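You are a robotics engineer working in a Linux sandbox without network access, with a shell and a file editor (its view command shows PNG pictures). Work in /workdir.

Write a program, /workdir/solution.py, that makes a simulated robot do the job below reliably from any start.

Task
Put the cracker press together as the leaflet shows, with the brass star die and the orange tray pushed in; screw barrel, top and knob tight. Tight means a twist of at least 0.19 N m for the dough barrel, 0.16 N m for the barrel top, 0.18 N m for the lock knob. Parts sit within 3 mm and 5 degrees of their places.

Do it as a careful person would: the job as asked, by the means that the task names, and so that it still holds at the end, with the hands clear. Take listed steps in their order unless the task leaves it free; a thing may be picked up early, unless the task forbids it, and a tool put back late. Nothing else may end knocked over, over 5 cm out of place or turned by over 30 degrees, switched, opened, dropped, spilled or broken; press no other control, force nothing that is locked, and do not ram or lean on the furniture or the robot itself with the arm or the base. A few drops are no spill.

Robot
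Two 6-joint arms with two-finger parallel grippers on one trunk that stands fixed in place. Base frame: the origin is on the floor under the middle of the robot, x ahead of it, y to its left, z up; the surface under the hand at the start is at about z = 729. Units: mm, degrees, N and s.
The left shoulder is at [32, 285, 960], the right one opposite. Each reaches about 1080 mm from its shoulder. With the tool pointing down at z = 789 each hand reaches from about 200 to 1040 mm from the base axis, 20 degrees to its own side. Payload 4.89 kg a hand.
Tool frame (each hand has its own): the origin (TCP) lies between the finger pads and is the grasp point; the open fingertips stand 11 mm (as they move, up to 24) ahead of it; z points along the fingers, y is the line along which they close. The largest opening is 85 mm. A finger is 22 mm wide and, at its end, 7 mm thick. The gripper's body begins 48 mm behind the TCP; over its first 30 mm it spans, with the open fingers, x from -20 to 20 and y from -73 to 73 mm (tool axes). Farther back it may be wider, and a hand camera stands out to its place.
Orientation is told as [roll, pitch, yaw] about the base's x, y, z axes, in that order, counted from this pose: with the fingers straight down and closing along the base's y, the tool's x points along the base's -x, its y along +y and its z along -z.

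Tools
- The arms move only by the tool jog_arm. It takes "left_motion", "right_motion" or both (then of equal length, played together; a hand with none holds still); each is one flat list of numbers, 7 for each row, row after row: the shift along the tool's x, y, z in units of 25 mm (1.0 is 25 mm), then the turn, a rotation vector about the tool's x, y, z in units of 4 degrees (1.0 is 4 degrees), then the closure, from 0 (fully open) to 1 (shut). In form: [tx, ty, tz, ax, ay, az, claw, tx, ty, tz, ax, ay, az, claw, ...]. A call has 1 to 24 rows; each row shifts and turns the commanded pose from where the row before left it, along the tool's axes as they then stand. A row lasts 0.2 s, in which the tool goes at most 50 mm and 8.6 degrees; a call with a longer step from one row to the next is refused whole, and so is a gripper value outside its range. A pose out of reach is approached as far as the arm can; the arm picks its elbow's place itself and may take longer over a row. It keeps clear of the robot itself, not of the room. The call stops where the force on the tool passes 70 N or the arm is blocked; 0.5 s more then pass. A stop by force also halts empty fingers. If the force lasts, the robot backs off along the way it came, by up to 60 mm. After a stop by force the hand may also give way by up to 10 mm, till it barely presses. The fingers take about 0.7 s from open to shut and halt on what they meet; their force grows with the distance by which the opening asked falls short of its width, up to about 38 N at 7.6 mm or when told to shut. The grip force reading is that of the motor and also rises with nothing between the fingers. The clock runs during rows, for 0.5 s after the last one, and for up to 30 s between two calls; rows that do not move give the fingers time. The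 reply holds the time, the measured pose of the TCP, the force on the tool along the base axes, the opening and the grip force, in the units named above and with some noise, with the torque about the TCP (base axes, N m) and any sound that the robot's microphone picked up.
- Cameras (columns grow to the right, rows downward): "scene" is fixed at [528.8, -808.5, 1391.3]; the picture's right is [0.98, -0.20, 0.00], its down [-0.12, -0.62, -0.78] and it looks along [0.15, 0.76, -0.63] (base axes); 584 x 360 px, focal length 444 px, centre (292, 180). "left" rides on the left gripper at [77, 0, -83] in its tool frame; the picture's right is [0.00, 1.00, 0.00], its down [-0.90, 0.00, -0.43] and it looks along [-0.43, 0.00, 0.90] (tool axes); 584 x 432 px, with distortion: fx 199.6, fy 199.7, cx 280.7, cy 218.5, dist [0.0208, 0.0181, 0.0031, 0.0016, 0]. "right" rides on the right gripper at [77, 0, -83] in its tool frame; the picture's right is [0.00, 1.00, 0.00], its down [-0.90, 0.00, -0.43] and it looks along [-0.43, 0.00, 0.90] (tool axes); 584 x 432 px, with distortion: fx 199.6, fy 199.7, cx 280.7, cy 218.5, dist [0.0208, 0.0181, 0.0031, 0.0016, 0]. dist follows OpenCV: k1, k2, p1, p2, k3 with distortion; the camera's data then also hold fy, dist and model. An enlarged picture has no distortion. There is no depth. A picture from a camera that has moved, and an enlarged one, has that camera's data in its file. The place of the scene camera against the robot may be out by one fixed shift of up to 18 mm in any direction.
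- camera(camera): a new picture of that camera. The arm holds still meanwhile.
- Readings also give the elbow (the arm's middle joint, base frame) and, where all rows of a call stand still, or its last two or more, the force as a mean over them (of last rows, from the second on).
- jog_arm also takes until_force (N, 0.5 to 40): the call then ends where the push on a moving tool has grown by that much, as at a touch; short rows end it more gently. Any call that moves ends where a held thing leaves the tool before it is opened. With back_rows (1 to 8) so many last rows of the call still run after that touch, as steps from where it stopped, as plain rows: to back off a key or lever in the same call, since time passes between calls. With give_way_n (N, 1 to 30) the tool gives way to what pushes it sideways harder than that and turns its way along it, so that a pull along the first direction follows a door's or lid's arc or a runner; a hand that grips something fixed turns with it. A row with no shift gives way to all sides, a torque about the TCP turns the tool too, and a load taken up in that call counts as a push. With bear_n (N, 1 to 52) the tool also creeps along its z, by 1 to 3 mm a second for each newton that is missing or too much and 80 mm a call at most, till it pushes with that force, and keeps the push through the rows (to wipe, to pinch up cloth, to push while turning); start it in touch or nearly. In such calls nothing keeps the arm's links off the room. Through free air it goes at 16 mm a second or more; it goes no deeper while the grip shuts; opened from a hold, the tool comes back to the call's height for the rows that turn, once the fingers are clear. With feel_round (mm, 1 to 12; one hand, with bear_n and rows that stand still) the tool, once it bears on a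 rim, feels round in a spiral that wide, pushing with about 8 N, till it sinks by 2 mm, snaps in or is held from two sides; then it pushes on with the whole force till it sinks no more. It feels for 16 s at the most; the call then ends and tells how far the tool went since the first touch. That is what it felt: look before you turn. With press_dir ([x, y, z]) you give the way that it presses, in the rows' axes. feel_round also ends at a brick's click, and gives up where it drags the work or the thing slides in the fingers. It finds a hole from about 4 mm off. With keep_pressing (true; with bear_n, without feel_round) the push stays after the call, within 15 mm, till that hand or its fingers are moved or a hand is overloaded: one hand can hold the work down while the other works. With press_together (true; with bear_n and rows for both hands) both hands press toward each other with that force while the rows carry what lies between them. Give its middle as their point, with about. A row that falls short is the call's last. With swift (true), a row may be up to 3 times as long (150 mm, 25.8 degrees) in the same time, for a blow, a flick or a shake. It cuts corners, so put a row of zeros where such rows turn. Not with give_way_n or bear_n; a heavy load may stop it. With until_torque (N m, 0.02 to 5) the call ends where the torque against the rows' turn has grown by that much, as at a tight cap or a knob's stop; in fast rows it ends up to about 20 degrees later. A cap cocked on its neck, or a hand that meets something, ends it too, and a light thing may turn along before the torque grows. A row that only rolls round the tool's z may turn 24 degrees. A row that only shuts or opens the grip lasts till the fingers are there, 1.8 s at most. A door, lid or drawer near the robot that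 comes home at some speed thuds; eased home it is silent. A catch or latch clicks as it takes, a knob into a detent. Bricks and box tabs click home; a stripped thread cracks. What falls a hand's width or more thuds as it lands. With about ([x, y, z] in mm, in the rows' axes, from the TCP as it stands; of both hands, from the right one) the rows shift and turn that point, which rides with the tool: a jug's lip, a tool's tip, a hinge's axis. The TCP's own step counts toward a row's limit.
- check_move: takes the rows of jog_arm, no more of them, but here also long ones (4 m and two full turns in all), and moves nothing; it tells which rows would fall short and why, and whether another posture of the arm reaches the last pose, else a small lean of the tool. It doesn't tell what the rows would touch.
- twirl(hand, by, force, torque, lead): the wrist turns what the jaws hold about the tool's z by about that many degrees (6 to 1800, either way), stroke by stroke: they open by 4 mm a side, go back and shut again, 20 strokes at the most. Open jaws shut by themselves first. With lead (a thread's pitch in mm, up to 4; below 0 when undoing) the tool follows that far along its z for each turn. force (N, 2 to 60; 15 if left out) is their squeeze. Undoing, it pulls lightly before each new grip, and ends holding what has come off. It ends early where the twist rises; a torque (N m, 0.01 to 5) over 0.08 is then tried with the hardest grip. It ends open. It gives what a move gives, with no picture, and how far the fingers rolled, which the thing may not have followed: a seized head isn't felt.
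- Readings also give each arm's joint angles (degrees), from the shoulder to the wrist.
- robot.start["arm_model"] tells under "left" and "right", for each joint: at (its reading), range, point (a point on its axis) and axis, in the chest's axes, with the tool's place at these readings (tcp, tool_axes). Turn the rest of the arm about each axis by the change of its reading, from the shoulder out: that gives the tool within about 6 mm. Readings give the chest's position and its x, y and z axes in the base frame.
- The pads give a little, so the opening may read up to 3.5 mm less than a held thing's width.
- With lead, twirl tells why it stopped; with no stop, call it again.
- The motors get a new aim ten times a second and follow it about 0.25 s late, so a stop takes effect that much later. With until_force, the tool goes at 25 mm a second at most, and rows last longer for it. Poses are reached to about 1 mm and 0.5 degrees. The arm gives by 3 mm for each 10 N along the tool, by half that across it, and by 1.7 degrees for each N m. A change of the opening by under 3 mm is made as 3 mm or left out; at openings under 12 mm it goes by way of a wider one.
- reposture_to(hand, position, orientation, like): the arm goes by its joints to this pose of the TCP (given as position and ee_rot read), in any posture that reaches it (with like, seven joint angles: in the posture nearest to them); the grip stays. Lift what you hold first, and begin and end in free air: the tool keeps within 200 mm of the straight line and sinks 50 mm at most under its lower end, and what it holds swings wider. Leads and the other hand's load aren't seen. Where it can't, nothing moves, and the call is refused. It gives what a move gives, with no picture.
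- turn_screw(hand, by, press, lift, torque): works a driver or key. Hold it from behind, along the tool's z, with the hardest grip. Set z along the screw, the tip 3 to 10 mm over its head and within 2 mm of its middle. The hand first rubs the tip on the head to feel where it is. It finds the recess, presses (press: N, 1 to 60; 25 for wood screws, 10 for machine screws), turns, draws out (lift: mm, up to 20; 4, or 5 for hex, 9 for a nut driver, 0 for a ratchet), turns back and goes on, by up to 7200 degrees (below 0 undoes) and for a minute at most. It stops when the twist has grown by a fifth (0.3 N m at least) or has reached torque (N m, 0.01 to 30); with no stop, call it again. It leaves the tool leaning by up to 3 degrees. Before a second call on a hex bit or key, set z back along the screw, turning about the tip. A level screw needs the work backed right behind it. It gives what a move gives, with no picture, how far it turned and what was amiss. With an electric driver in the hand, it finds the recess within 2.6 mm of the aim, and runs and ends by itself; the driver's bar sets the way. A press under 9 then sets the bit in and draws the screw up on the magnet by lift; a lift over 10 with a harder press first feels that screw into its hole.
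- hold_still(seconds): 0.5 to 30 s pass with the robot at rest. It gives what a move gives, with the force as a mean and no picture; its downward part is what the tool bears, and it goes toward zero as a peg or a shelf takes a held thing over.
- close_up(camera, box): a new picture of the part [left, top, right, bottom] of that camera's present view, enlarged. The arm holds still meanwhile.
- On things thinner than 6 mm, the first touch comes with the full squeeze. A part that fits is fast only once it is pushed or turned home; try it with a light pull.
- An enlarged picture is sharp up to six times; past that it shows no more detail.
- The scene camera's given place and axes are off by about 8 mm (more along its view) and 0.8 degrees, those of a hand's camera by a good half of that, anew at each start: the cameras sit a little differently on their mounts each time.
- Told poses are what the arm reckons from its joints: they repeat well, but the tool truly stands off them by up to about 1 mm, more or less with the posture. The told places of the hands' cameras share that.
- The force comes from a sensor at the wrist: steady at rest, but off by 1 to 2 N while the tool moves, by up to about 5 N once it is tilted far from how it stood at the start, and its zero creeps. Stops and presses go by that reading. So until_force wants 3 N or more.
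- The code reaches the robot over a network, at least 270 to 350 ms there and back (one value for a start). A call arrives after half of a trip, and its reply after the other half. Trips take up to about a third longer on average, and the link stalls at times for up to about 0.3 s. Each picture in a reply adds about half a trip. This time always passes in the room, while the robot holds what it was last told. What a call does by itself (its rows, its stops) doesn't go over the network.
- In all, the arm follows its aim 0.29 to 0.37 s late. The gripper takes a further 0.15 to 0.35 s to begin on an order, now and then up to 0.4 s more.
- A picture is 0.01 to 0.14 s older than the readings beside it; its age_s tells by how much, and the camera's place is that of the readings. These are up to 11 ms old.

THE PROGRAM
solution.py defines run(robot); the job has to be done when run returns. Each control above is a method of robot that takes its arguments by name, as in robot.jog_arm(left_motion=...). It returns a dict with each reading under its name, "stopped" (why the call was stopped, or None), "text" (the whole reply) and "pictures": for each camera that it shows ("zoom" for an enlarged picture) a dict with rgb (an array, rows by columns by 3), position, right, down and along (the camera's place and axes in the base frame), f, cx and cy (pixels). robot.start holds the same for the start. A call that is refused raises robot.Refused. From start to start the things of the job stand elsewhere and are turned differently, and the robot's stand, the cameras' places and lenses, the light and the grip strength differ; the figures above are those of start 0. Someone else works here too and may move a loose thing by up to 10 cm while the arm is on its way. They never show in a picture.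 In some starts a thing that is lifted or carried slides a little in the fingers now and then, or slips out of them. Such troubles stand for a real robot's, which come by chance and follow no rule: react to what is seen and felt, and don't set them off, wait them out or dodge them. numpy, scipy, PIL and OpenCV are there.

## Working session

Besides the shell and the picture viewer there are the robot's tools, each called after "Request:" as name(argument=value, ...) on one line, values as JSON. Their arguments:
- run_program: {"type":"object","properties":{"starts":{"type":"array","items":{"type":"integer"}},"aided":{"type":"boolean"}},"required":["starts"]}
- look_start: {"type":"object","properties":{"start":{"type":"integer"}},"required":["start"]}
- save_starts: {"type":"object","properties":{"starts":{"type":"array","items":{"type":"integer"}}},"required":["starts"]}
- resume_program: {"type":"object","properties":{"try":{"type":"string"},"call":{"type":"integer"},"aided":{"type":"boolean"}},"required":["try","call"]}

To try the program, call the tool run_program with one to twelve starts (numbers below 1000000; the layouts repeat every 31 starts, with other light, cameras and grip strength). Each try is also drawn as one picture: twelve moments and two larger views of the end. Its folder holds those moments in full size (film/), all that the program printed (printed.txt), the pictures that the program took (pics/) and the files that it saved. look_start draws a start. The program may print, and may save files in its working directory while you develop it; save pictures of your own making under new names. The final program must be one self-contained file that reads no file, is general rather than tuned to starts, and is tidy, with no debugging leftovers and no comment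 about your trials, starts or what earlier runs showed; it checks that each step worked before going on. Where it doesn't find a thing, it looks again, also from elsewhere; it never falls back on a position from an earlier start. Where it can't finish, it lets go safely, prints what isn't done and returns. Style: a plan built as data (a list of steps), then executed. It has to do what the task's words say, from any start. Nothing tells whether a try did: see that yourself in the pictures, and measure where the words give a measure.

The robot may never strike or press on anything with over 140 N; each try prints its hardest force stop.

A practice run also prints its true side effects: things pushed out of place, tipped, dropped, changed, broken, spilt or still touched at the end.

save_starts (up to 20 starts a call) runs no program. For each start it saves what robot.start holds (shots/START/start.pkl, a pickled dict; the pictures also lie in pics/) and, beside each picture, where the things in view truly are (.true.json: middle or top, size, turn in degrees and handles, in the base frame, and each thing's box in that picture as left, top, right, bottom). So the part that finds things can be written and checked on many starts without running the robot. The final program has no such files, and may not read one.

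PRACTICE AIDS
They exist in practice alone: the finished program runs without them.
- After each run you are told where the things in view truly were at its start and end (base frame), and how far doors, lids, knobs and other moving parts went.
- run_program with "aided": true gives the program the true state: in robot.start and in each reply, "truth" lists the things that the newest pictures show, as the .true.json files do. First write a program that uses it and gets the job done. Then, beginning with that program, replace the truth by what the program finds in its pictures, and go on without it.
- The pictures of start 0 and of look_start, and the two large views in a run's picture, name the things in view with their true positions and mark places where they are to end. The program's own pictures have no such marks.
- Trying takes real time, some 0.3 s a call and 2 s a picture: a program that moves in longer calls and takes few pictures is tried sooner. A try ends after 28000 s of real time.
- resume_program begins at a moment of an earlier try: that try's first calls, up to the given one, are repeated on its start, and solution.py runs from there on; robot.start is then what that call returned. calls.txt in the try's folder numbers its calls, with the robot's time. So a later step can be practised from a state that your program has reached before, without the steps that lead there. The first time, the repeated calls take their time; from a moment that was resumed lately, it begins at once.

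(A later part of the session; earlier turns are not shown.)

Request:
run_program(starts=[0,15], aided=true)

```text
start 0: the program ran to its end; ended at 3433 s after 2214 calls; force stops 0; side effects: none; picture: runs/028_start0/film.png
truly, at the start (base frame, mm): press stand middle [869.0, -90.0, 775.0], turned -174.0 degrees; catch tray middle [896.0, 174.0, 746.0], turned 172.0 degrees; star die middle [814.0, 128.0, 743.0], turned 93.0 degrees; plunger middle [716.0, 64.0, 802.0], turned 79.0 degrees; plunger handle middle [583.0, -343.0, 742.0], turned 64.0 degrees; dough barrel middle [969.0, -214.0, 754.0], turned -131.0 degrees; barrel top middle [786.0, -337.0, 748.0], turned 152.0 degrees; lock knob middle [651.0, -308.0, 745.0], turned 147.0 degrees; ribbon die middle [732.0, 178.0, 743.0], turned -62.0 degrees; brown mailer left inner wall middle [666.0, -611.0, 730.0], turned to 0.0 degrees (shut 90.0, open 0.0); brown mailer left front ear middle [574.0, -665.0, 730.0], turned to -0.0 degrees (shut 90.0, open 0.0); brown mailer left wall top middle [664.0, -640.0, 730.0], turned to 0.0 degrees (shut 90.0, open 0.0); press parts board middle [747.0, -311.0, 733.0], turned -102.0 degrees; press parts board middle [824.0, 138.0, 733.0], turned -87.0 degrees; brown mailer left outer wall middle [661.0, -670.0, 730.0], turned to 0.0 degrees (shut 90.0, open 0.0); brown mailer left back ear middle [747.0, -681.0, 730.0], turned to 0.0 degrees (shut 90.0, open 0.0)
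truly, at the end (base frame, mm): press stand middle [847.0, -83.0, 775.0], turned -141.0 degrees; catch tray middle [847.0, -82.0, 750.0], turned -141.0 degrees; star die middle [860.0, -98.0, 823.0], turned -144.0 degrees; plunger middle [716.0, 64.0, 802.0], turned 79.0 degrees; plunger handle middle [583.0, -343.0, 742.0], turned 64.0 degrees; dough barrel middle [860.0, -99.0, 860.0], turned 151.0 degrees; barrel top middle [786.0, -337.0, 748.0], turned 152.0 degrees; lock knob middle [651.0, -308.0, 745.0], turned 147.0 degrees
truly, parts that move: brown mailer left inner wall turns from 90 (shut) to 0 (open) degrees: 0 at the start, 0 to 0 on the way, 0 at the end; brown mailer left front ear turns from 90 (shut) to 0 (open) degrees: -0 at the start, -0 to -0 on the way, -0 at the end; brown mailer left wall top turns from 90 (shut) to 0 (open) degrees: 0 at the start, 0 to 0 on the way, 0 at the end; brown mailer left outer wall turns from 90 (shut) to 0 (open) degrees: 0 at the start, 0 to 0 on the way, 0 at the end; brown mailer left back ear turns from 90 (shut) to 0 (open) degrees: 0 at the start, 0 to 0 on the way, 0 at the end; brown mailer left lid wing turns from 90 (shut) to 0 (open) degrees: 0 at the start, 0 to 0 on the way, 0 at the end
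screw the barrel tight: the fingers did not close squarely on the barrel
screw the barrel tight: the fingers did not close squarely on the barrel
screw the barrel tight: the right hand met something on its way
screw the barrel tight: the right hand met something on its way
screw the barrel tight: the right hand met something on its way
screw the barrel tight: the right hand met something on its way
Not done: screw the barrel tight; put the plunger in the barrel; set the top on the barrel; screw the top tight; find how the shank is turned; put the handle on the shank; set the knob on the stud; screw the knob tight; turn the handle along the bridge

start 15: the program ran to its end; ended at 13286 s after 9139 calls; force stops 0; side effects: none; picture: runs/028_start15/film.png
truly, at the start (base frame, mm): press stand middle [795.0, -99.0, 769.0], turned -96.0 degrees; catch tray middle [919.0, 135.0, 740.0], turned 94.0 degrees; star die middle [757.0, 20.0, 737.0], turned -177.0 degrees; plunger middle [904.0, 17.0, 796.0], turned -111.0 degrees; plunger handle middle [648.0, -339.0, 739.0], turned 14.0 degrees; dough barrel middle [835.0, -350.0, 757.0], turned 165.0 degrees; barrel top middle [890.0, -239.0, 741.0], turned 34.0 degrees; lock knob middle [722.0, -240.0, 739.0], turned -127.0 degrees; ribbon die middle [707.0, 157.0, 737.0], turned -69.0 degrees; press parts board middle [794.0, 106.0, 727.0], turned -94.0 degrees; brown mailer left inner wall middle [705.0, -635.0, 724.0], turned to 0.0 degrees (shut 90.0, open 0.0); brown mailer left wall top middle [703.0, -665.0, 724.0], turned to 0.0 degrees (shut 90.0, open 0.0); press parts board middle [751.0, -305.0, 727.0], turned -100.0 degrees; brown mailer left front ear middle [614.0, -692.0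, 724.0], turned to -0.0 degrees (shut 90.0, open 0.0); brown mailer left outer wall middle [701.0, -694.0, 724.0], turned to 0.0 degrees (shut 90.0, open 0.0); brown mailer left back ear middle [787.0, -703.0, 724.0], turned to 0.0 degrees (shut 90.0, open 0.0)
truly, at the end (base frame, mm): press stand middle [716.0, -96.0, 769.0], turned 177.0 degrees; catch tray middle [716.0, -96.0, 744.0], turned -2.0 degrees; star die middle [715.0, -116.0, 817.0], turned 179.0 degrees; plunger middle [904.0, 27.0, 796.0], turned -111.0 degrees; plunger handle middle [645.0, -342.0, 739.0], turned 13.0 degrees; dough barrel middle [715.0, -116.0, 854.0], turned 144.0 degrees; barrel top middle [889.0, -245.0, 740.0], turned 36.0 degrees; lock knob middle [720.0, -244.0, 739.0], turned -128.0 degrees
truly, parts that move: brown mailer left inner wall turns from 90 (shut) to 0 (open) degrees: 0 at the start, 0 to 0 on the way, 0 at the end; brown mailer left wall top turns from 90 (shut) to 0 (open) degrees: 0 at the start, 0 to 0 on the way, 0 at the end; brown mailer left front ear turns from 90 (shut) to 0 (open) degrees: -0 at the start, -0 to -0 on the way, -0 at the end; brown mailer left outer wall turns from 90 (shut) to 0 (open) degrees: 0 at the start, 0 to 0 on the way, 0 at the end; brown mailer left back ear turns from 90 (shut) to 0 (open) degrees: 0 at the start, 0 to 0 on the way, 0 at the end; brown mailer left lid wing turns from 90 (shut) to 0 (open) degrees: 0 at the start, 0 to 0 on the way, 0 at the end
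slide the tray in: the tray does not go in
slide the tray in: the tray slipped out of the fingers
slide the tray in: the tray slipped out of the fingers
screw the barrel tight: the fingers did not close squarely on the barrel
screw the barrel tight: the barrel does not get tight
screw the barrel tight: the fingers did not close squarely on the barrel
screw the barrel tight: the fingers did not close squarely on the barrel
screw the barrel tight: the fingers did not close squarely on the barrel
screw the barrel tight: the fingers did not close squarely on the barrel
Not done: screw the barrel tight; put the plunger in the barrel; set the top on the barrel; screw the top tight; find how the shank is turned; put the handle on the shank; set the knob on the stud; screw the knob tight; turn the handle along the bridge
```

```bash
cd /workdir && grep -n '^==' runs/028_start0/log.txt; awk '/^== 4/{f=1} f' runs/028_start0/log.txt | cut -c1-170 | sed -n 8,75p
```

```text
1:== 0 survey the table 0 cpu 0
51:== 1 slide the tray in 50 cpu 23
107:== 2 lay the star die in the ring 102 cpu 26
145:== 3 set the barrel on the ring 138 cpu 27
185:== 4 screw the barrel tight 176 cpu 29
184 480s r __init__.spin 9 [ 815.6 -111.1  212.2] [  0.   -0.1 123. ] F [0.2 0.2 0.8] Tz 0.01 w 56.8 
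   #74 __init__ barrel q 0.74 [ 815.5 -110.7  135.1] tilt 0.0 yaw 93.8 err [-0.5  0.3  0.4] true tilt 0 yaw 116.0
186 484s r reach_for.glide 13 [ 815.5 -111.   167.6] [  0.   -0.1 122.8] F [0.5 1.2 0.6] Tz 0.01 w 56.8 5 
187 485s r regrip.grip 1 [ 815.5 -111.   167.7] [  0.   -0.1 122.8] F [0.7 1.  0.3] Tz 0.01 w 56.8 
188 486s r regrip.spin 3 [ 815.5 -110.7  166.6] [  0.1  -0.1 172.7] F [-0.3  1.   1.2] Tz 0.01 w 56.8 
189 488s r regrip.glide 5 [ 815.5 -110.7  166.9] [  0.1  -0.1 172.6] F [-0.3  1.3  1.4] Tz 0.01 w 56.8 
190 490s r regrip.twist 3 [ 815.5 -110.7  166.9] [  0.1  -0.1 172.6] F [-0.2  1.1  1. ] Tz 0.01 w 56.8 
191 492s r clasp.grip 1 [ 815.5 -110.8  166.9] [  0.1  -0.1 172.6] F [-0.3  1.   1.1] Tz 0.01 w 43.1 
192 498s r run_down.spin 22 [ 815.3 -111.   165.3] [   0.1   -0.2 -147.1] F [-0.1  1.   3.5] Tz 0.06 w 43.1 4 0.09 
193 500s r regrip.grip 1 [ 815.5 -110.9  164.1] [   0.1   -0.2 -147.1] F [-0.2  0.8  1. ] Tz 0.01 w 56.8 
194 504s r regrip.spin 15 [ 815.3 -111.3  163.7] [  0.1  -0.1 172.9] F [-0.1  0.7  0.8] Tz 0.01 w 56.8 
195 505s r regrip.glide 5 [ 815.6 -110.2  166.4] [  0.1  -0.1 172.8] F [-0.3  0.3  0.5] Tz 0.01 w 56.8 
196 507s r regrip.twist 3 [ 815.6 -110.2  166.4] [  0.1  -0.1 172.8] F [-0.1  0.3  0.6] Tz 0.0 w 56.8 
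197 509s r clasp.grip 1 [ 815.5 -110.9  166.5] [  0.   -0.1 172.8] F [-0.1  0.6  0.4] Tz 0.01 w 43.5 
198 516s r run_down.spin 22 [ 815.4 -111.   164.9] [   0.    -0.1 -147.2] F [0.6 0.3 3.2] Tz 0.04 w 43.5 4 0.09 
199 518s r regrip.grip 1 [ 815.  -111.   162.9] [   0.    -0.1 -147.2] F [0.2 0.7 0.6] Tz 0.0 w 57.2 
200 522s r regrip.spin 15 [ 814.9 -110.7  163.3] [ -0.2   0.3 172.9] F [-0.1  1.4  0.4] Tz 0.01 w 57.6 
201 524s r regrip.glide 5 [ 815.9 -110.8  166.7] [ -0.2   0.2 172.9] F [0.1 1.4 0.2] Tz 0.01 w 57.6 
202 526s r regrip.twist 3 [ 815.9 -110.8  166.6] [ -0.2   0.2 172.9] F [0.  1.3 0.2] Tz 0.0 w 57.6 
203 527s r clasp.grip 1 [ 815.9 -111.1  166.7] [ -0.2   0.2 172.9] F [-0.2  0.2  0.2] Tz -0.02 w 44.1 
204 530s r run_down.spin 22 [ 815.7 -111.3  166.4] [ -0.2   0.2 113.8] F [0.1 0.1 1.1] Tz -0.17 w 44.1 4 0.09 stopped in row 5 (right hand): the torque grew by the amount
205 531s r run_down.twist 3 [ 815.7 -111.3  166.4] [ -0.2   0.2 114. ] F [0.1 0.4 0.5] Tz -0.16 w 44.1 
206 532s r run_down.spin 18 [ 815.7 -111.3  166.4] [ -0.2   0.2 112.5] F [-0.3  1.5  0.6] Tz -0.18 w 44.1 4 0.09 stopped in row 2 (right hand): the torque grew by the amo
207 534s r run_down.twist 3 [ 815.7 -111.3  166.4] [ -0.2   0.2 112.7] F [-0.5  1.3  0.7] Tz -0.17 w 44.1 
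208 535s r run_down.spin 18 [ 815.7 -111.3  166.3] [ -0.2   0.2 110.5] F [0.6 1.3 1.2] Tz -0.17 w 44.1 4 0.09 stopped in row 2 (right hand): the torque grew by the amount
209 537s r run_down.twist 3 [ 815.7 -111.3  166.3] [ -0.2   0.2 111.1] F [0.4 1.4 0.5] Tz -0.17 w 44.1 
210 538s r run_down.spin 18 [ 815.7 -111.3  166.2] [ -0.2   0.2 109. ] F [0.3 0.9 0.4] Tz -0.15 w 44.1 4 0.09 stopped in row 2 (right hand): the torque grew by the amount
211 540s r run_down.twist 3 [ 815.6 -111.3  166.2] [ -0.2   0.2 109.4] F [-0.1  1.1 -0.1] Tz -0.16 w 44.1 
212 541s r run_down.spin 18 [ 815.6 -111.2  165.9] [ -0.2   0.2 108.2] F [0.2 1.6 1.4] Tz -0.13 w 43.5 4 0.09 stopped in row 2 (right hand): the torque grew by the amount
213 542s r run_down.twist 3 [ 815.7 -111.2  165.9] [ -0.2   0.2 108.8] F [0.2 2.1 1.3] Tz -0.11 w 43.5 
214 544s r run_down.spin 18 [ 815.6 -111.1  165.9] [ -0.2   0.2 106.2] F [-0.8  1.   0.6] Tz -0.12 w 43.1 4 0.09 stopped in row 2 (right hand): the torque grew by the amo
215 545s r run_down.twist 3 [ 815.6 -111.1  165.9] [ -0.2   0.2 106.5] F [-0.5  1.   0.6] Tz -0.1 w 43.1 
216 546s r run_down.spin 17 [ 815.6 -111.1  165.9] [ -0.2   0.2 103.4] F [0.4 0.9 0.8] Tz -0.15 w 43.1 4 0.09 stopped in row 2 (right hand): the torque grew by the amount
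217 548s r run_down.twist 3 [ 815.6 -111.1  165.9] [ -0.2   0.2 103.6] F [0.2 1.3 0.5] Tz -0.14 w 43.1 
218 549s r run_down.spin 17 [ 815.6 -111.1  165.9] [ -0.2   0.2 102.1] F [0.8 1.1 0.9] Tz -0.17 w 43.1 4 0.09 stopped in row 2 (right hand): the torque grew by the amount
219 550s r run_down.twist 3 [ 815.6 -111.1  165.9] [ -0.2   0.2 102.2] F [0.7 0.8 0.3] Tz -0.15 w 43.1 
220 552s r run_down.spin 17 [ 815.6 -111.1  165.8] [-0.2  0.2 99.6] F [0.2 0.6 1.2] Tz -0.19 w 43.1 4 0.09 stopped in row 2 (right hand): the torque grew by the amount as
221 553s r run_down.twist 3 [ 815.6 -111.1  165.8] [ -0.2   0.2 100.1] F [0.  0.9 1. ] Tz -0.17 w 43.1 
222 554s r run_down.spin 17 [ 815.6 -111.1  165.8] [-0.2  0.2 98.8] F [0.2 0.7 0.4] Tz -0.21 w 43.1 4 0.09 stopped in row 2 (right hand): the torque grew by the amount as
223 556s r run_down.twist 3 [ 815.6 -111.1  165.8] [-0.2  0.2 99.1] F [0.3 0.6 0.6] Tz -0.21 w 43.1 
224 557s r run_down.spin 17 [ 815.6 -111.1  165.8] [-0.2  0.2 97.8] F [-0.7  0.8  1.1] Tz -0.23 w 43.1 4 0.09 stopped in row 2 (right hand): the torque grew by the amount
225 559s r run_down.twist 3 [ 815.6 -111.1  165.8] [-0.2  0.2 98.1] F [-0.1  0.6  0.7] Tz -0.2 w 43.1 
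226 560s r run_down.spin 17 [ 815.6 -111.1  165.8] [-0.2  0.2 97.1] F [0.  1.2 1.6] Tz -0.21 w 43.1 4 0.09 stopped in row 2 (right hand): the torque grew by the amount as
227 562s r run_down.twist 3 [ 815.6 -111.1  165.8] [-0.2  0.2 97.5] F [-0.4  1.5  0.9] Tz -0.2 w 43.1 
228 562s r run_down.spin 17 [ 815.6 -111.1  165.8] [-0.2  0.2 96.5] F [-0.5  0.9  0.9] Tz -0.23 w 43.1 4 0.09 stopped in row 2 (right hand): the torque grew by the amount
229 564s r run_down.twist 3 [ 815.6 -111.1  165.8] [-0.2  0.2 96.7] F [0.  0.9 0.6] Tz -0.22 w 43.1 
230 565s r run_down.spin 17 [ 815.6 -111.1  165.8] [-0.2  0.2 95.3] F [0.2 1.5 1.2] Tz -0.26 w 43.1 4 0.09 stopped in row 2 (right hand): the torque grew by the amount as
231 567s r run_down.twist 3 [ 815.6 -111.1  165.8] [-0.2  0.2 95.5] F [0.  1.3 0.8] Tz -0.26 w 43.1 
232 568s r run_down.spin 17 [ 815.6 -111.1  165.8] [-0.2  0.2 93.4] F [0.8 1.2 0.6] Tz -0.28 w 43.1 4 0.09 stopped in row 2 (right hand): the torque grew by the amount as
233 570s r run_down.twist 3 [ 815.6 -111.1  165.8] [-0.2  0.2 94. ] F [0.6 1.6 0.9] Tz -0.28 w 43.1 
234 571s r run_down.spin 17 [ 815.6 -111.1  165.8] [-0.2  0.2 93. ] F [0.  1.4 0.9] Tz -0.28 w 43.1 4 0.09 stopped in row 2 (right hand): the torque grew by the amount as
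235 572s r run_down.twist 3 [ 815.6 -111.1  165.8] [-0.2  0.2 93.3] F [-0.3  1.2  0.7] Tz -0.27 w 43.1 
236 573s r run_down.spin 17 [ 815.5 -111.   165.6] [-0.2  0.2 91.3] F [0.2 0.8 1.2] Tz -0.31 w 43.1 4 0.09 stopped in row 2 (right hand): the torque grew by the amount as
237 575s r run_down.twist 3 [ 815.6 -111.   165.6] [-0.2  0.2 91.8] F [-0.2  1.2  0.8] Tz -0.29 w 43.1 
238 576s r run_down.spin 16 [ 815.6 -111.   165.5] [-0.2  0.2 90.3] F [-0.3  1.7  1.7] Tz -0.31 w 43.1 4 0.09 stopped in row 2 (right hand): the torque grew by the amount
239 578s r run_down.twist 3 [ 815.6 -111.   165.5] [-0.2  0.2 90.8] F [0.2 1.3 1.4] Tz -0.3 w 43.1 
240 579s r run_down.spin 16 [ 815.3 -111.   165.4] [-0.2  0.2 88.8] F [0.2 1.1 0.9] Tz -0.34 w 43.1 4 0.09 stopped in row 2 (right hand): the torque grew by the amount as
241 580s r run_down.twist 3 [ 815.3 -111.   165.4] [-0.2  0.3 89.3] F [0.7 0.4 1.2] Tz -0.35 w 43.1 
242 582s r run_down.spin 16 [ 815.4 -110.9  165.3] [-0.1  0.2 87.9] F [0.6 1.3 1. ] Tz -0.33 w 43.1 4 0.09 stopped in row 2 (right hand): the torque grew by the amount as
243 583s r run_down.twist 3 [ 815.4 -110.9  165.3] [-0.1  0.2 88.1] F [0.8 1.5 0.4] Tz -0.34 w 43.1 
244 584s r run_down.spin 16 [ 815.4 -111.   165.1] [-0.1  0.2 86.8] F [0.3 0.3 0.3] Tz -0.33 w 43.1 4 0.09 stopped in row 2 (right hand): the torque grew by the amount as
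245 586s r run_down.twist 3 [ 815.4 -111.   165.1] [-0.1  0.2 87. ] F [0.1 0.4 0.4] Tz -0.33 w 43.1 
246 587s r run_down.spin 16 [ 815.3 -111.   164.6] [-0.1  0.2 85.2] F [0.5 0.5 0.8] Tz -0.35 w 43.1 4 0.09 stopped in row 2 (right hand): the torque grew by the amount as
247 589s r run_down.twist 3 [ 815.3 -111.   164.7] [-0.1  0.2 85.7] F [0.4 1.  0.8] Tz -0.35 w 43.1 
248 590s r run_down.spin 16 [ 815.3 -111.   164.4] [-0.1  0.3 84.3] F [-0.4  0.9  0.6] Tz -0.33 w 43.1 4 0.09 stopped in row 2 (right hand): the torque grew by the amount
249 591s r run_down.twist 3 [ 815.3 -111.   164.4] [-0.1  0.3 84.7] F [-0.1  1.2  1. ] Tz -0.34 w 43.1 
250 592s r run_down.spin 16 [ 815.3 -111.1  164.2] [-0.2  0.3 83.7] F [-0.4  0.7  0.3] Tz -0.1 w 43.1 4 0.09 stopped in row 2 (right hand): the torque grew by the amount 
251 594s r run_down.twist 3 [ 815.3 -111.   164.3] [-0.2  0.3 84. ] F [-0.2  1.1  0.4] Tz -0.17 w 43.1 
```

```bash
cd /workdir && sed -n '1,184p' runs/028_start0/log.txt | grep -v 'face.travel\|park.travel\|scan_table.travel\|take.grip' | sed 's/  */ /g; s/stopped in row//; s/(\(left\|right\) hand)//' | cut -c1-150 | sed -n '14,200p'
```

```text
 #12 <genexpr> stand q 0.64 [868.1 -90.2 46.5] tilt 0.0 yaw -174.4 err [-0.9 -0.2 0.8] true tilt 0 yaw -174.0
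 #13 <genexpr> stand q 0.85 [868.1 -90.2 46.5] tilt 0.0 yaw -174.4 err [-0.9 -0.2 0.8] true tilt 0 yaw -174.0
 #14 search left board q 0.79 [823.6 138.9 3.7] tilt 0.0 yaw 93.1 
 #15 search right board q 0.84 [ 746.4 -311.2 3.5] tilt 0.0 yaw 77.6 
 #16 search leaflet q 0.61 [1089.7 -117.3 133.8] tilt 60.1 yaw -89.0 err [-23.3 -0.3 2.1] true tilt 0 yaw -89.0
 #17 search tray q 0.81 [895.1 173.8 16. ] tilt 0.8 yaw 171.2 err [-0.9 -0.2 -0.7] true tilt 0 yaw 172.0
 #18 search top q 0.81 [ 784.9 -337. 18.6] tilt 0.1 yaw -102.2 err [-1.1 0. -0.1] true tilt 0 yaw 152.0
 #19 search star die q 0.77 [813.1 128.2 15. ] tilt 2.9 yaw -27.0 err [-0.9 0.2 1.3] true tilt 0 yaw 93.0
 #20 search handle q 0.80 [ 582.2 -342.6 13.8] tilt 11.3 yaw 63.8 err [-0.8 0.4 1.1] true tilt 12 yaw 64.0
 #21 search knob q 0.78 [ 649.5 -307.7 16.9] tilt 1.1 yaw -12.9 err [-1.5 0.3 1.2] true tilt 0 yaw 147.0
 #22 search barrel q 0.60 [ 967.7 -214. 25.9] tilt 94.4 yaw -128.8 err [-1.3 0. 1.2] true tilt 94 yaw -131.0
 #23 search plunger q 0.74 [715.1 64.7 74.3] tilt 0.2 yaw -9.4 err [-0.9 0.7 1.6] true tilt 0 yaw 79.0
 #24 search ribbon die q 0.75 [731.2 178.7 14.7] tilt 2.8 yaw 118.2 err [-0.8 0.7 1. ] true tilt 0 yaw -62.0
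== 1 slide the tray in 50 cpu 23
 #25 study stand q 0.79 [868.2 -89.9 46.3] tilt 0.0 yaw -174.4 err [-0.8 0.1 0.6] true tilt 0 yaw -174.0
 #26 study stand q 0.79 [868.2 -89.8 46.3] tilt 0.0 yaw -174.4 err [-0.8 0.2 0.6] true tilt 0 yaw -174.0
58 153s r take.travel 16 [ 830. -113.7 122.6] [0. 0.1 5.5] F [0.1 1. 1.1] Tz 0.01 w 85.1 
 #27 take stand q 0.84 [868.5 -89.3 47.2] tilt 0.0 yaw -174.4 err [-0.5 0.7 1.5] true tilt 0 yaw -174.0
 #28 take stand q 0.81 [868.5 -89.5 47.1] tilt 0.0 yaw -174.4 err [-0.5 0.5 1.4] true tilt 0 yaw -174.0
60 158s r reach_for.glide 13 [ 830.8 -113.7 74.1] [0. 0.1 5.5] F [-0.2 1. 0.9] Tz -0.01 w 85.1 5 
61 159s r clasp.grip 1 [ 830.7 -113.5 74.1] [0. 0.1 5.5] F [-0.5 1.9 0.7] Tz 0.06 w 63.6 
62 161s r position_stand.slide_stand 4 [ 830.3 -113.7 74.6] [0. 0.4 5.5] F [ 1.7 2.2 -13.6] Tz 0.17 w 63.6 9 
63 165s r slide_stand.glide 14 [ 771.3 -114.7 72.7] [-0.1 -0.2 5. ] F [ 3.2 0. -7.7] Tz -0.23 w 63.6 9 
64 167s r let_go.grip 1 [ 771.2 -114.6 72.8] [-0.1 -0.3 5. ] F [0.2 0.9 0.6] Tz -0.02 w 85.1 
65 170s r let_go.glide 8 [ 769.5 -114.4 126.9] [0.1 0.2 5.5] F [-0.9 1.5 0.2] Tz -0.01 w 85.1 
 #29 study stand q 0.80 [814. -91.3 46. ] tilt 0.0 yaw -175.2 err [-0. -0.3 0.3] true tilt 0 yaw -175.0
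 #30 study stand q 0.80 [814. -91.3 46. ] tilt 0.0 yaw -175.2 err [-0. -0.3 0.3] true tilt 0 yaw -175.0
 #31 study tray q 0.69 [894.2 173.6 17.9] tilt 0.4 yaw 171.5 err [-1.8 -0.4 1.2] true tilt 0 yaw 172.0
 #32 study tray q 0.70 [894. 172.4 17.8] tilt 1.7 yaw 172.2 err [-2. -1.6 1.1] true tilt 0 yaw 172.0
77 205s l take.travel 21 [900.5 222.8 83.1] [ 0.3 -10.4 -97.8] F [ 0.4 -0.9 0.6] Tz 0.0 w 85.1 
 #33 take tray q 0.63 [895.5 173.1 18.2] tilt 1.7 yaw 172.2 err [-0.5 -0.9 1.5] true tilt 0 yaw 172.0
 #34 take tray q 0.70 [895. 173.3 18.8] tilt 1.4 yaw 172.0 err [-1. -0.7 2.1] true tilt 0 yaw 172.0
79 209s l reach_for.glide 13 [900.9 214.5 35. ] [ -0.2 -10.3 -97.7] F [-0.3 -0.8 0.6] Tz 0.03 w 85.1 5 
80 211s l clasp.grip 1 [900.8 214.5 35.3] [ -0.2 -10.3 -98.2] F [ 0.2 -0.5 1.3] Tz 0.0 w 76.0 
81 214s l pick_up.glide 12 [900.8 214.8 84.6] [ -0.2 -10.3 -98.2] F [ 0.8 -0.3 -1.2] Tz -0.03 w 76.0 
82 218s l insert.travel 13 [803. 39.3 129.2] [ -0.3 -12. -85.1] F [0.7 0. 0. ] Tz -0.02 w 76.0 
 #35 anchor_views stand q 0.66 [813.7 -92. 46.9] tilt 0.0 yaw -175.2 err [-0.3 -1. 1.2] true tilt 0 yaw -175.0
 #36 measure_load tray q 0.61 [806.9 -2.3 112.6] tilt 1.9 yaw -175.3 err [-0.1 0.7 0.9] true tilt 2 yaw -175.0
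86 228s l insert.glide 18 [802.8 37.9 55.4] [ 0.1 -10.3 -85.3] F [ 1.1 -0.3 0. ] Tz 0.0 w 76.0 6 
 #37 anchor_views stand q 0.65 [813.8 -92.4 47.1] tilt 0.0 yaw -175.2 err [-0.2 -1.4 1.4] true tilt 0 yaw -175.0
 #38 measure_load tray q 0.66 [805.8 -3.1 38. ] tilt 0.6 yaw -175.7 err [-0.2 0.9 1.3] true tilt 0 yaw -175.0
89 232s l insert.glide 5 [802.6 37. 49.4] [ -0.2 -9.7 -84.8] F [ 0.9 -0.9 0. ] Tz 0.0 w 76.0 
90 235s l slide_in.glide 12 [803.2 36.7 39.5] [ -0.2 -9.9 -84.8] F [ 0.7 -0.6 2. ] Tz 0.06 w 76.0 4  12 : TOUCH
91 237s l slide_in.glide 5 [803.2 36.6 40. ] [ -0.1 -9.6 -84.8] F [ 0.9 -0.2 1.2] Tz -0.02 w 76.0 
92 242s l slide_in.glide 20 [810.5 -45.1 40.3] [ -0.1 -9.5 -84.9] F [ 0. 0.1 -0.2] Tz -0.04 w 76.0 8 
93 244s l slide_in.glide 13 [811.5 -50.8 40.2] [ -0.2 -9.4 -85.1] F [0.2 0. 0.5] Tz 0.01 w 76.0 5  10 : TOUCH
 #39 anchor_views stand q 0.60 [813.6 -92. 47.3] tilt 0.0 yaw -175.2 err [-0.4 -1. 1.6] true tilt 0 yaw -175.0
 #40 measure_load tray q 0.35 [815.6 -93.3 21.6] tilt 0.7 yaw -175.3 err [ 0.6 -1.3 0.9] true tilt 1 yaw -175.0
 #41 measure_load tray q 0.40 [813.7 -93.6 21.7] tilt 0.2 yaw -175.0 err [-1.3 -1.6 1. ] true tilt 1 yaw -175.0
96 248s l let_go.grip 1 [811.5 -50.8 40.2] [ -0.2 -9.4 -84.6] F [ 0.8 0.2 -0.4] Tz 0.0 w 84.7 
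97 250s l let_go.glide 8 [810.8 -42.6 89.6] [ -0.2 -9.4 -84.6] F [ 0.4 -0.4 -0.5] Tz -0.01 w 84.7 
 #42 anchor_views stand q 0.79 [813.4 -90.9 46.5] tilt 0.0 yaw -175.2 err [-0.6 0.1 0.8] true tilt 0 yaw -175.0
 #43 confirm tray q 0.56 [812.2 -91.3 21.8] tilt 3.5 yaw -175.2 err [-2.8 0.7 1.2] true tilt 0 yaw -175.0
== 2 lay the star die in the ring 102 cpu 26
 #44 study stand q 0.79 [813.8 -90.9 46.1] tilt 0.0 yaw -175.2 err [-0.2 0.1 0.4] true tilt 0 yaw -175.0
 #45 study stand q 0.79 [813.8 -90.9 46.1] tilt 0.0 yaw -175.2 err [-0.2 0.1 0.4] true tilt 0 yaw -175.0
 #46 study star die q 0.91 [813.3 127.7 14.4] tilt 0.4 yaw -26.6 err [-0.7 -0.3 0.7] true tilt 0 yaw 93.0
 #47 study star die q 0.91 [813.3 127.7 14.4] tilt 0.4 yaw -26.6 err [-0.7 -0.3 0.7] true tilt 0 yaw 93.0
113 298s l take.travel 24 [815.7 134.9 219.9] [ 0.3 -16.9 -100.7] F [ 1. -0.4 0.3] Tz -0.03 w 64.0 
114 301s l take.travel 9 [819.7 152.2 84. ] [ 0.6 -23.8 -106.7] F [ 0.8 -0.7 1. ] Tz -0.02 w 64.0 
 #48 take star die q 0.91 [813.5 128.1 15.2] tilt 0.4 yaw -26.6 err [-0.5 0.1 1.5] true tilt 0 yaw 93.0
 #49 take star die q 0.92 [813.4 128. 15. ] tilt 0.3 yaw -26.6 err [-0.6 -0. 1.4] true tilt 0 yaw 93.0
116 305s l reach_for.glide 13 [813.9 132.3 39.3] [ 0.2 -24.2 -106.6] F [1. 0.4 1.1] Tz -0.02 w 64.0 5 
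117 308s l clasp.grip 1 [813.9 132.4 39.5] [ 0.3 -24.2 -106.6] F [ 0.6 -0.1 3.7] Tz -0.02 w 40.1 
118 311s l pick_up.glide 12 [813.9 132.5 89. ] [ 0.2 -24.2 -106.6] F [ 1.6 -0.6 -0.7] Tz -0.08 w 40.1 
119 317s l insert.travel 24 [812.2 -22.7 160.5] [ 1.7 -18.1 -50.5] F [ 0.1 0.5 -2.2] Tz -0.02 w 40.1 
120 320s l insert.travel 13 [ 810.8 -110.3 160.2] [ 0.2 -23.8 -15.2] F [ 1.2 0.5 -2.4] Tz -0.05 w 40.1 
 #50 anchor_views stand q 0.88 [813.5 -91.2 46.8] tilt 0.0 yaw -175.2 err [-0.5 -0.2 1.1] true tilt 0 yaw -175.0
 #51 measure_load star die q 0.81 [ 814.6 -111.3 135.9] tilt 0.6 yaw 64.4 err [-1.4 -0.3 1.2] true tilt 0 yaw -175.0
124 329s l insert.glide 9 [ 811. -110.4 135.2] [ 0.2 -24.4 -14.7] F [ 0.5 -0.5 -1.4] Tz 0.02 w 40.1 6 
 #52 anchor_views stand q 0.88 [813.5 -91.4 46.8] tilt 0.0 yaw -175.2 err [-0.5 -0.4 1.1] true tilt 0 yaw -175.0
 #53 measure_load star die q 0.83 [ 815.4 -111.4 110.9] tilt 0.3 yaw 64.8 err [-0.6 -0.4 1.2] true tilt 0 yaw -175.0
127 332s l insert.glide 6 [ 810.8 -110.1 129.1] [ 0.7 -24.3 -14.9] F [ 1.1 -0.7 -1.5] Tz 0.03 w 40.1 
128 335s l lower.glide 11 [ 811.6 -110.2 119.5] [ 0.7 -24.3 -14.9] F [ 1.1 -1.5 -0.6] Tz 0.06 w 40.1 4  11 : TOUCH
129 337s l insert.lower 5 [ 811.6 -110. 119.4] [ 0.4 -24.5 -14.8] F [-0.2 0.1 6.8] Tz 0.03 w 40.1 8 
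 #54 anchor_views stand q 0.87 [813.6 -91.6 46.8] tilt 0.0 yaw -175.2 err [-0.4 -0.6 1.1] true tilt 0 yaw -175.0
 #55 measure_load star die q 0.83 [ 815.7 -111.2 95.1] tilt 0.4 yaw 64.8 err [-0.3 -0.2 1.4] true tilt 0 yaw -175.0
132 340s l let_go.grip 1 [ 811.6 -109.9 119.4] [ 0.4 -24.5 -14.8] F [ 0.5 -0.9 -1.3] Tz 0.04 w 64.8 
133 343s l let_go.glide 8 [ 791.4 -106. 160.3] [ 0.4 -24.6 -14.8] F [ 0.5 -0.4 -2.4] Tz 0.0 w 64.8 
 #56 anchor_views stand q 0.82 [813.7 -90.7 46.3] tilt 0.0 yaw -175.2 err [-0.3 0.3 0.6] true tilt 0 yaw -175.0
 #57 confirm star die q 0.84 [ 815.9 -110.2 94.5] tilt 0.4 yaw 65.0 err [-0.1 0.8 0.8] true tilt 0 yaw -175.0
== 3 set the barrel on the ring 138 cpu 27
 #58 study stand q 0.78 [813.9 -91. 46.2] tilt 0.0 yaw -175.2 err [-0.1 -0. 0.5] true tilt 0 yaw -175.0
 #59 study stand q 0.77 [813.9 -91. 46.2] tilt 0.0 yaw -175.2 err [-0.1 -0. 0.5] true tilt 0 yaw -175.0
 #60 study barrel q 0.72 [ 968.4 -213.9 25.5] tilt 94.2 yaw -128.8 err [-0.6 0.1 0.8] true tilt 94 yaw -131.0
 #61 study barrel q 0.72 [ 968.3 -213.9 25.6] tilt 94.2 yaw -129.2 err [-0.7 0.1 0.9] true tilt 94 yaw -131.0
150 392s r take.travel 24 [ 949.1 -254.5 126.2] [-11.2 -14.7 65.5] F [ 0.6 -0.1 2. ] Tz 0.01 w 68.4 
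151 396s r take.travel 17 [ 949.6 -201.7 78.2] [ -2.8 19.2 141.1] F [0.8 0.1 2.4] Tz -0.01 w 68.4 
 #62 take barrel q 0.63 [ 967.9 -214. 26.2] tilt 94.2 yaw -129.2 err [-1.1 0. 1.5] true tilt 94 yaw -131.0
 #63 take barrel q 0.70 [ 968. -214.1 26.1] tilt 94.4 yaw -129.1 err [-1. -0.1 1.4] true tilt 94 yaw -131.0
153 401s r reach_for.glide 13 [ 963.3 -210.5 32.1] [ -5.5 19.4 140.1] F [0.4 0.8 2.3] Tz -0.05 w 68.4 5 
154 403s r clasp.grip 1 [ 963. -210.4 32.2] [ -5.5 19.5 140.1] F [-0.4 0.9 2.4] Tz -0.04 w 43.1 
155 407s r pick_up.glide 12 [ 963. -210.2 81.4] [ -5.5 19.3 140.1] F [ 0.1 -0.3 -2.6] Tz -0.02 w 43.1 
156 412s r insert.travel 24 [ 847.7 -182.1 219.5] [-41.3 5.4 81.6] F [ 1.1 -1. -1. ] Tz 0.05 w 43.1 
157 418s r insert.travel 24 [ 809.3 -110.3 204.5] [ 0.9 -75. -10.9] F [ 1.8 -1.3 0.6] Tz 0.09 w 43.1 
158 420s r insert.travel 2 [ 809.2 -110.3 195.4] [ 0.7 -75. -10.7] F [ 1.5 -2. -0.1] Tz 0.2 w 43.1 
 #64 anchor_views stand q 0.81 [812.9 -90.1 45.4] tilt 0.0 yaw -175.2 err [-1.1 0.9 -0.3] true tilt 0 yaw -175.0
 #65 measure_load barrel q 0.69 [ 815.9 -110.8 189.9] tilt 0.2 yaw 94.3 err [-2.1 1.2 0.3] true tilt 0 yaw 118.0
162 429s r insert.glide 9 [ 807.6 -109.4 167.1] [ 0.7 -74.9 -11.2] F [ 1.7 -2. 0.6] Tz 0.2 w 43.1 6 
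 #66 anchor_views stand q 0.73 [813.1 -90.3 45.7] tilt 0.0 yaw -175.2 err [-0.9 0.7 -0. ] true tilt 0 yaw -175.0
 #67 measure_load barrel q 0.67 [ 814.4 -110.2 161.9] tilt 0.3 yaw 93.3 err [-1.6 0.8 0.2] true tilt 0 yaw 117.0
165 432s r insert.glide 5 [ 807.7 -109.3 160.4] [ 0.7 -74.9 -11.7] F [ 1.2 -2.7 -0.1] Tz 0.29 w 43.1 
166 436s r lower.glide 17 [ 807.5 -109.3 139.9] [ 0.5 -74.9 -11.4] F [ 0.7 -2.2 1.4] Tz 0.27 w 43.1 4  15 : TOUCH
167 438s r insert.lower 5 [ 807.5 -109.3 139.9] [ 0.5 -75. -11.4] F [ 2.5 -1.9 6. ] Tz 0.16 w 43.1 8 
 #68 anchor_views stand q 0.63 [813. -90.1 45.8] tilt 0.0 yaw -175.2 err [-1. 0.9 0.1] true tilt 0 yaw -175.0
 #69 measure_load barrel q 0.62 [ 814.4 -110.1 134.5] tilt 0.2 yaw 92.9 err [-1.6 0.9 -0.2] true tilt 0 yaw 116.0
170 442s r let_go.grip 1 [ 807.5 -109.3 139.9] [ 0.6 -74.9 -11.5] F [ 1.7 -1.6 3.9] Tz 0.14 w 66.9 
171 444s r let_go.glide 8 [ 759.7 -100.5 152.1] [ 0.6 -74.9 -11.6] F [ 1.2 -1.9 4. ] Tz 0.18 w 66.9 
 #70 anchor_views stand q 0.77 [813.4 -91.1 46. ] tilt 0.0 yaw -175.2 err [-0.6 -0.1 0.3] true tilt 0 yaw -175.0
 #71 confirm barrel q 0.76 [ 815.2 -110.9 134.7] tilt 0.4 yaw 93.5 err [-0.8 0.1 0.1] true tilt 0 yaw 116.0
```

```bash
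cd /workdir && python - <<'E'
import re,numpy as np,cv2
ims=[]
for s in (0,15):
    rows=[]
    for l in open(f'runs/028_start{s}/log.txt'):
        if 'twist' in l:
            v=re.findall(r'-?\d+\.\d*',l); rows.append([float(x) for x in v[:11]])
        if 'crack' in l or 'sound' in l or 'click' in l: print(s,l[:250])
    r=np.array(rows)[:900]; im=np.full((300,1800,3),255,np.uint8)
    for k in range(0,15,2): cv2.line(im,(0,290-20*k),(1800,290-20*k),(220,220,220)); cv2.putText(im,str(k/10),(0,290-20*k),0,0.4,(0,0,0))
    for y,c in ((-r[:,9]*200,(0,0,255)),((r[:,2]-140)*8,(255,0,0)),((r[:,5]+180)*0.7,(0,160,0)),((r[:,10]-40)*15,(0,0,0))):
        cv2.polylines(im,[np.c_[2*np.arange(len(r)),290-y].astype(np.int32)],False,c)
    ims.append(im); print(len(rows),np.array(rows)[:,9].min())
cv2.imwrite('tmp/a.png',np.vstack(ims))
E
ls -la --time-style=full-iso runs/028_start0 runs/028_start15 | cut -c24-120; ls -la --time-style=full-iso runs/028_start0/pics | sed -n '4p;60p;150p;$p'
```

```text
944 -0.38
4305 -0.38


nt    4096 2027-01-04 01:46:08.081307112 +0000 .
nt    4096 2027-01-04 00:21:56.821122492 +0000 ..
nt   47100 1970-01-01 00:00:00.000000000 +0000 calls.txt
nt 8335472 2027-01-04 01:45:13.713305125 +0000 dev.pkl
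nt    4096 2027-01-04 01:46:07.649307096 +0000 film
nt 1305507 1970-01-01 00:00:00.000000000 +0000 film.png
nt  302673 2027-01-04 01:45:17.206788049 +0000 log.txt
nt   12288 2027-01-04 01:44:55.974300665 +0000 pics
nt     655 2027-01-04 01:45:17.209305253 +0000 printed.txt
nt   82016 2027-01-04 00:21:56.434372508 +0000 solution.py



nt     4096 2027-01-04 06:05:44.665876424 +0000 .
nt     4096 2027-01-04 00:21:56.821122492 +0000 ..
nt   201969 1970-01-01 00:00:00.000000000 +0000 calls.txt
nt 10661907 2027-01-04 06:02:45.305869868 +0000 dev.pkl
nt     4096 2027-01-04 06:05:44.177876406 +0000 film
nt  1348747 1970-01-01 00:00:00.000000000 +0000 film.png
nt  1288274 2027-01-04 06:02:48.229084556 +0000 log.txt
nt    12288 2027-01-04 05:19:59.974246366 +0000 pics
nt      825 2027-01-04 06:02:48.229869975 +0000 printed.txt
nt    82016 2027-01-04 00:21:56.827183725 +0000 solution.py
-rw-r--r-- 1 agent agent    269 1970-01-01 00:00:00.000000000 +0000 000_left.json
-rw-r--r-- 1 agent agent    198 1970-01-01 00:00:00.000000000 +0000 065_zoom.json
-rw-r--r-- 1 agent agent    197 1970-01-01 00:00:00.000000000 +0000 220_zoom.json
-rw-r--r-- 1 agent agent 321398 1970-01-01 00:00:00.000000000 +0000 681_zoom.png
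```

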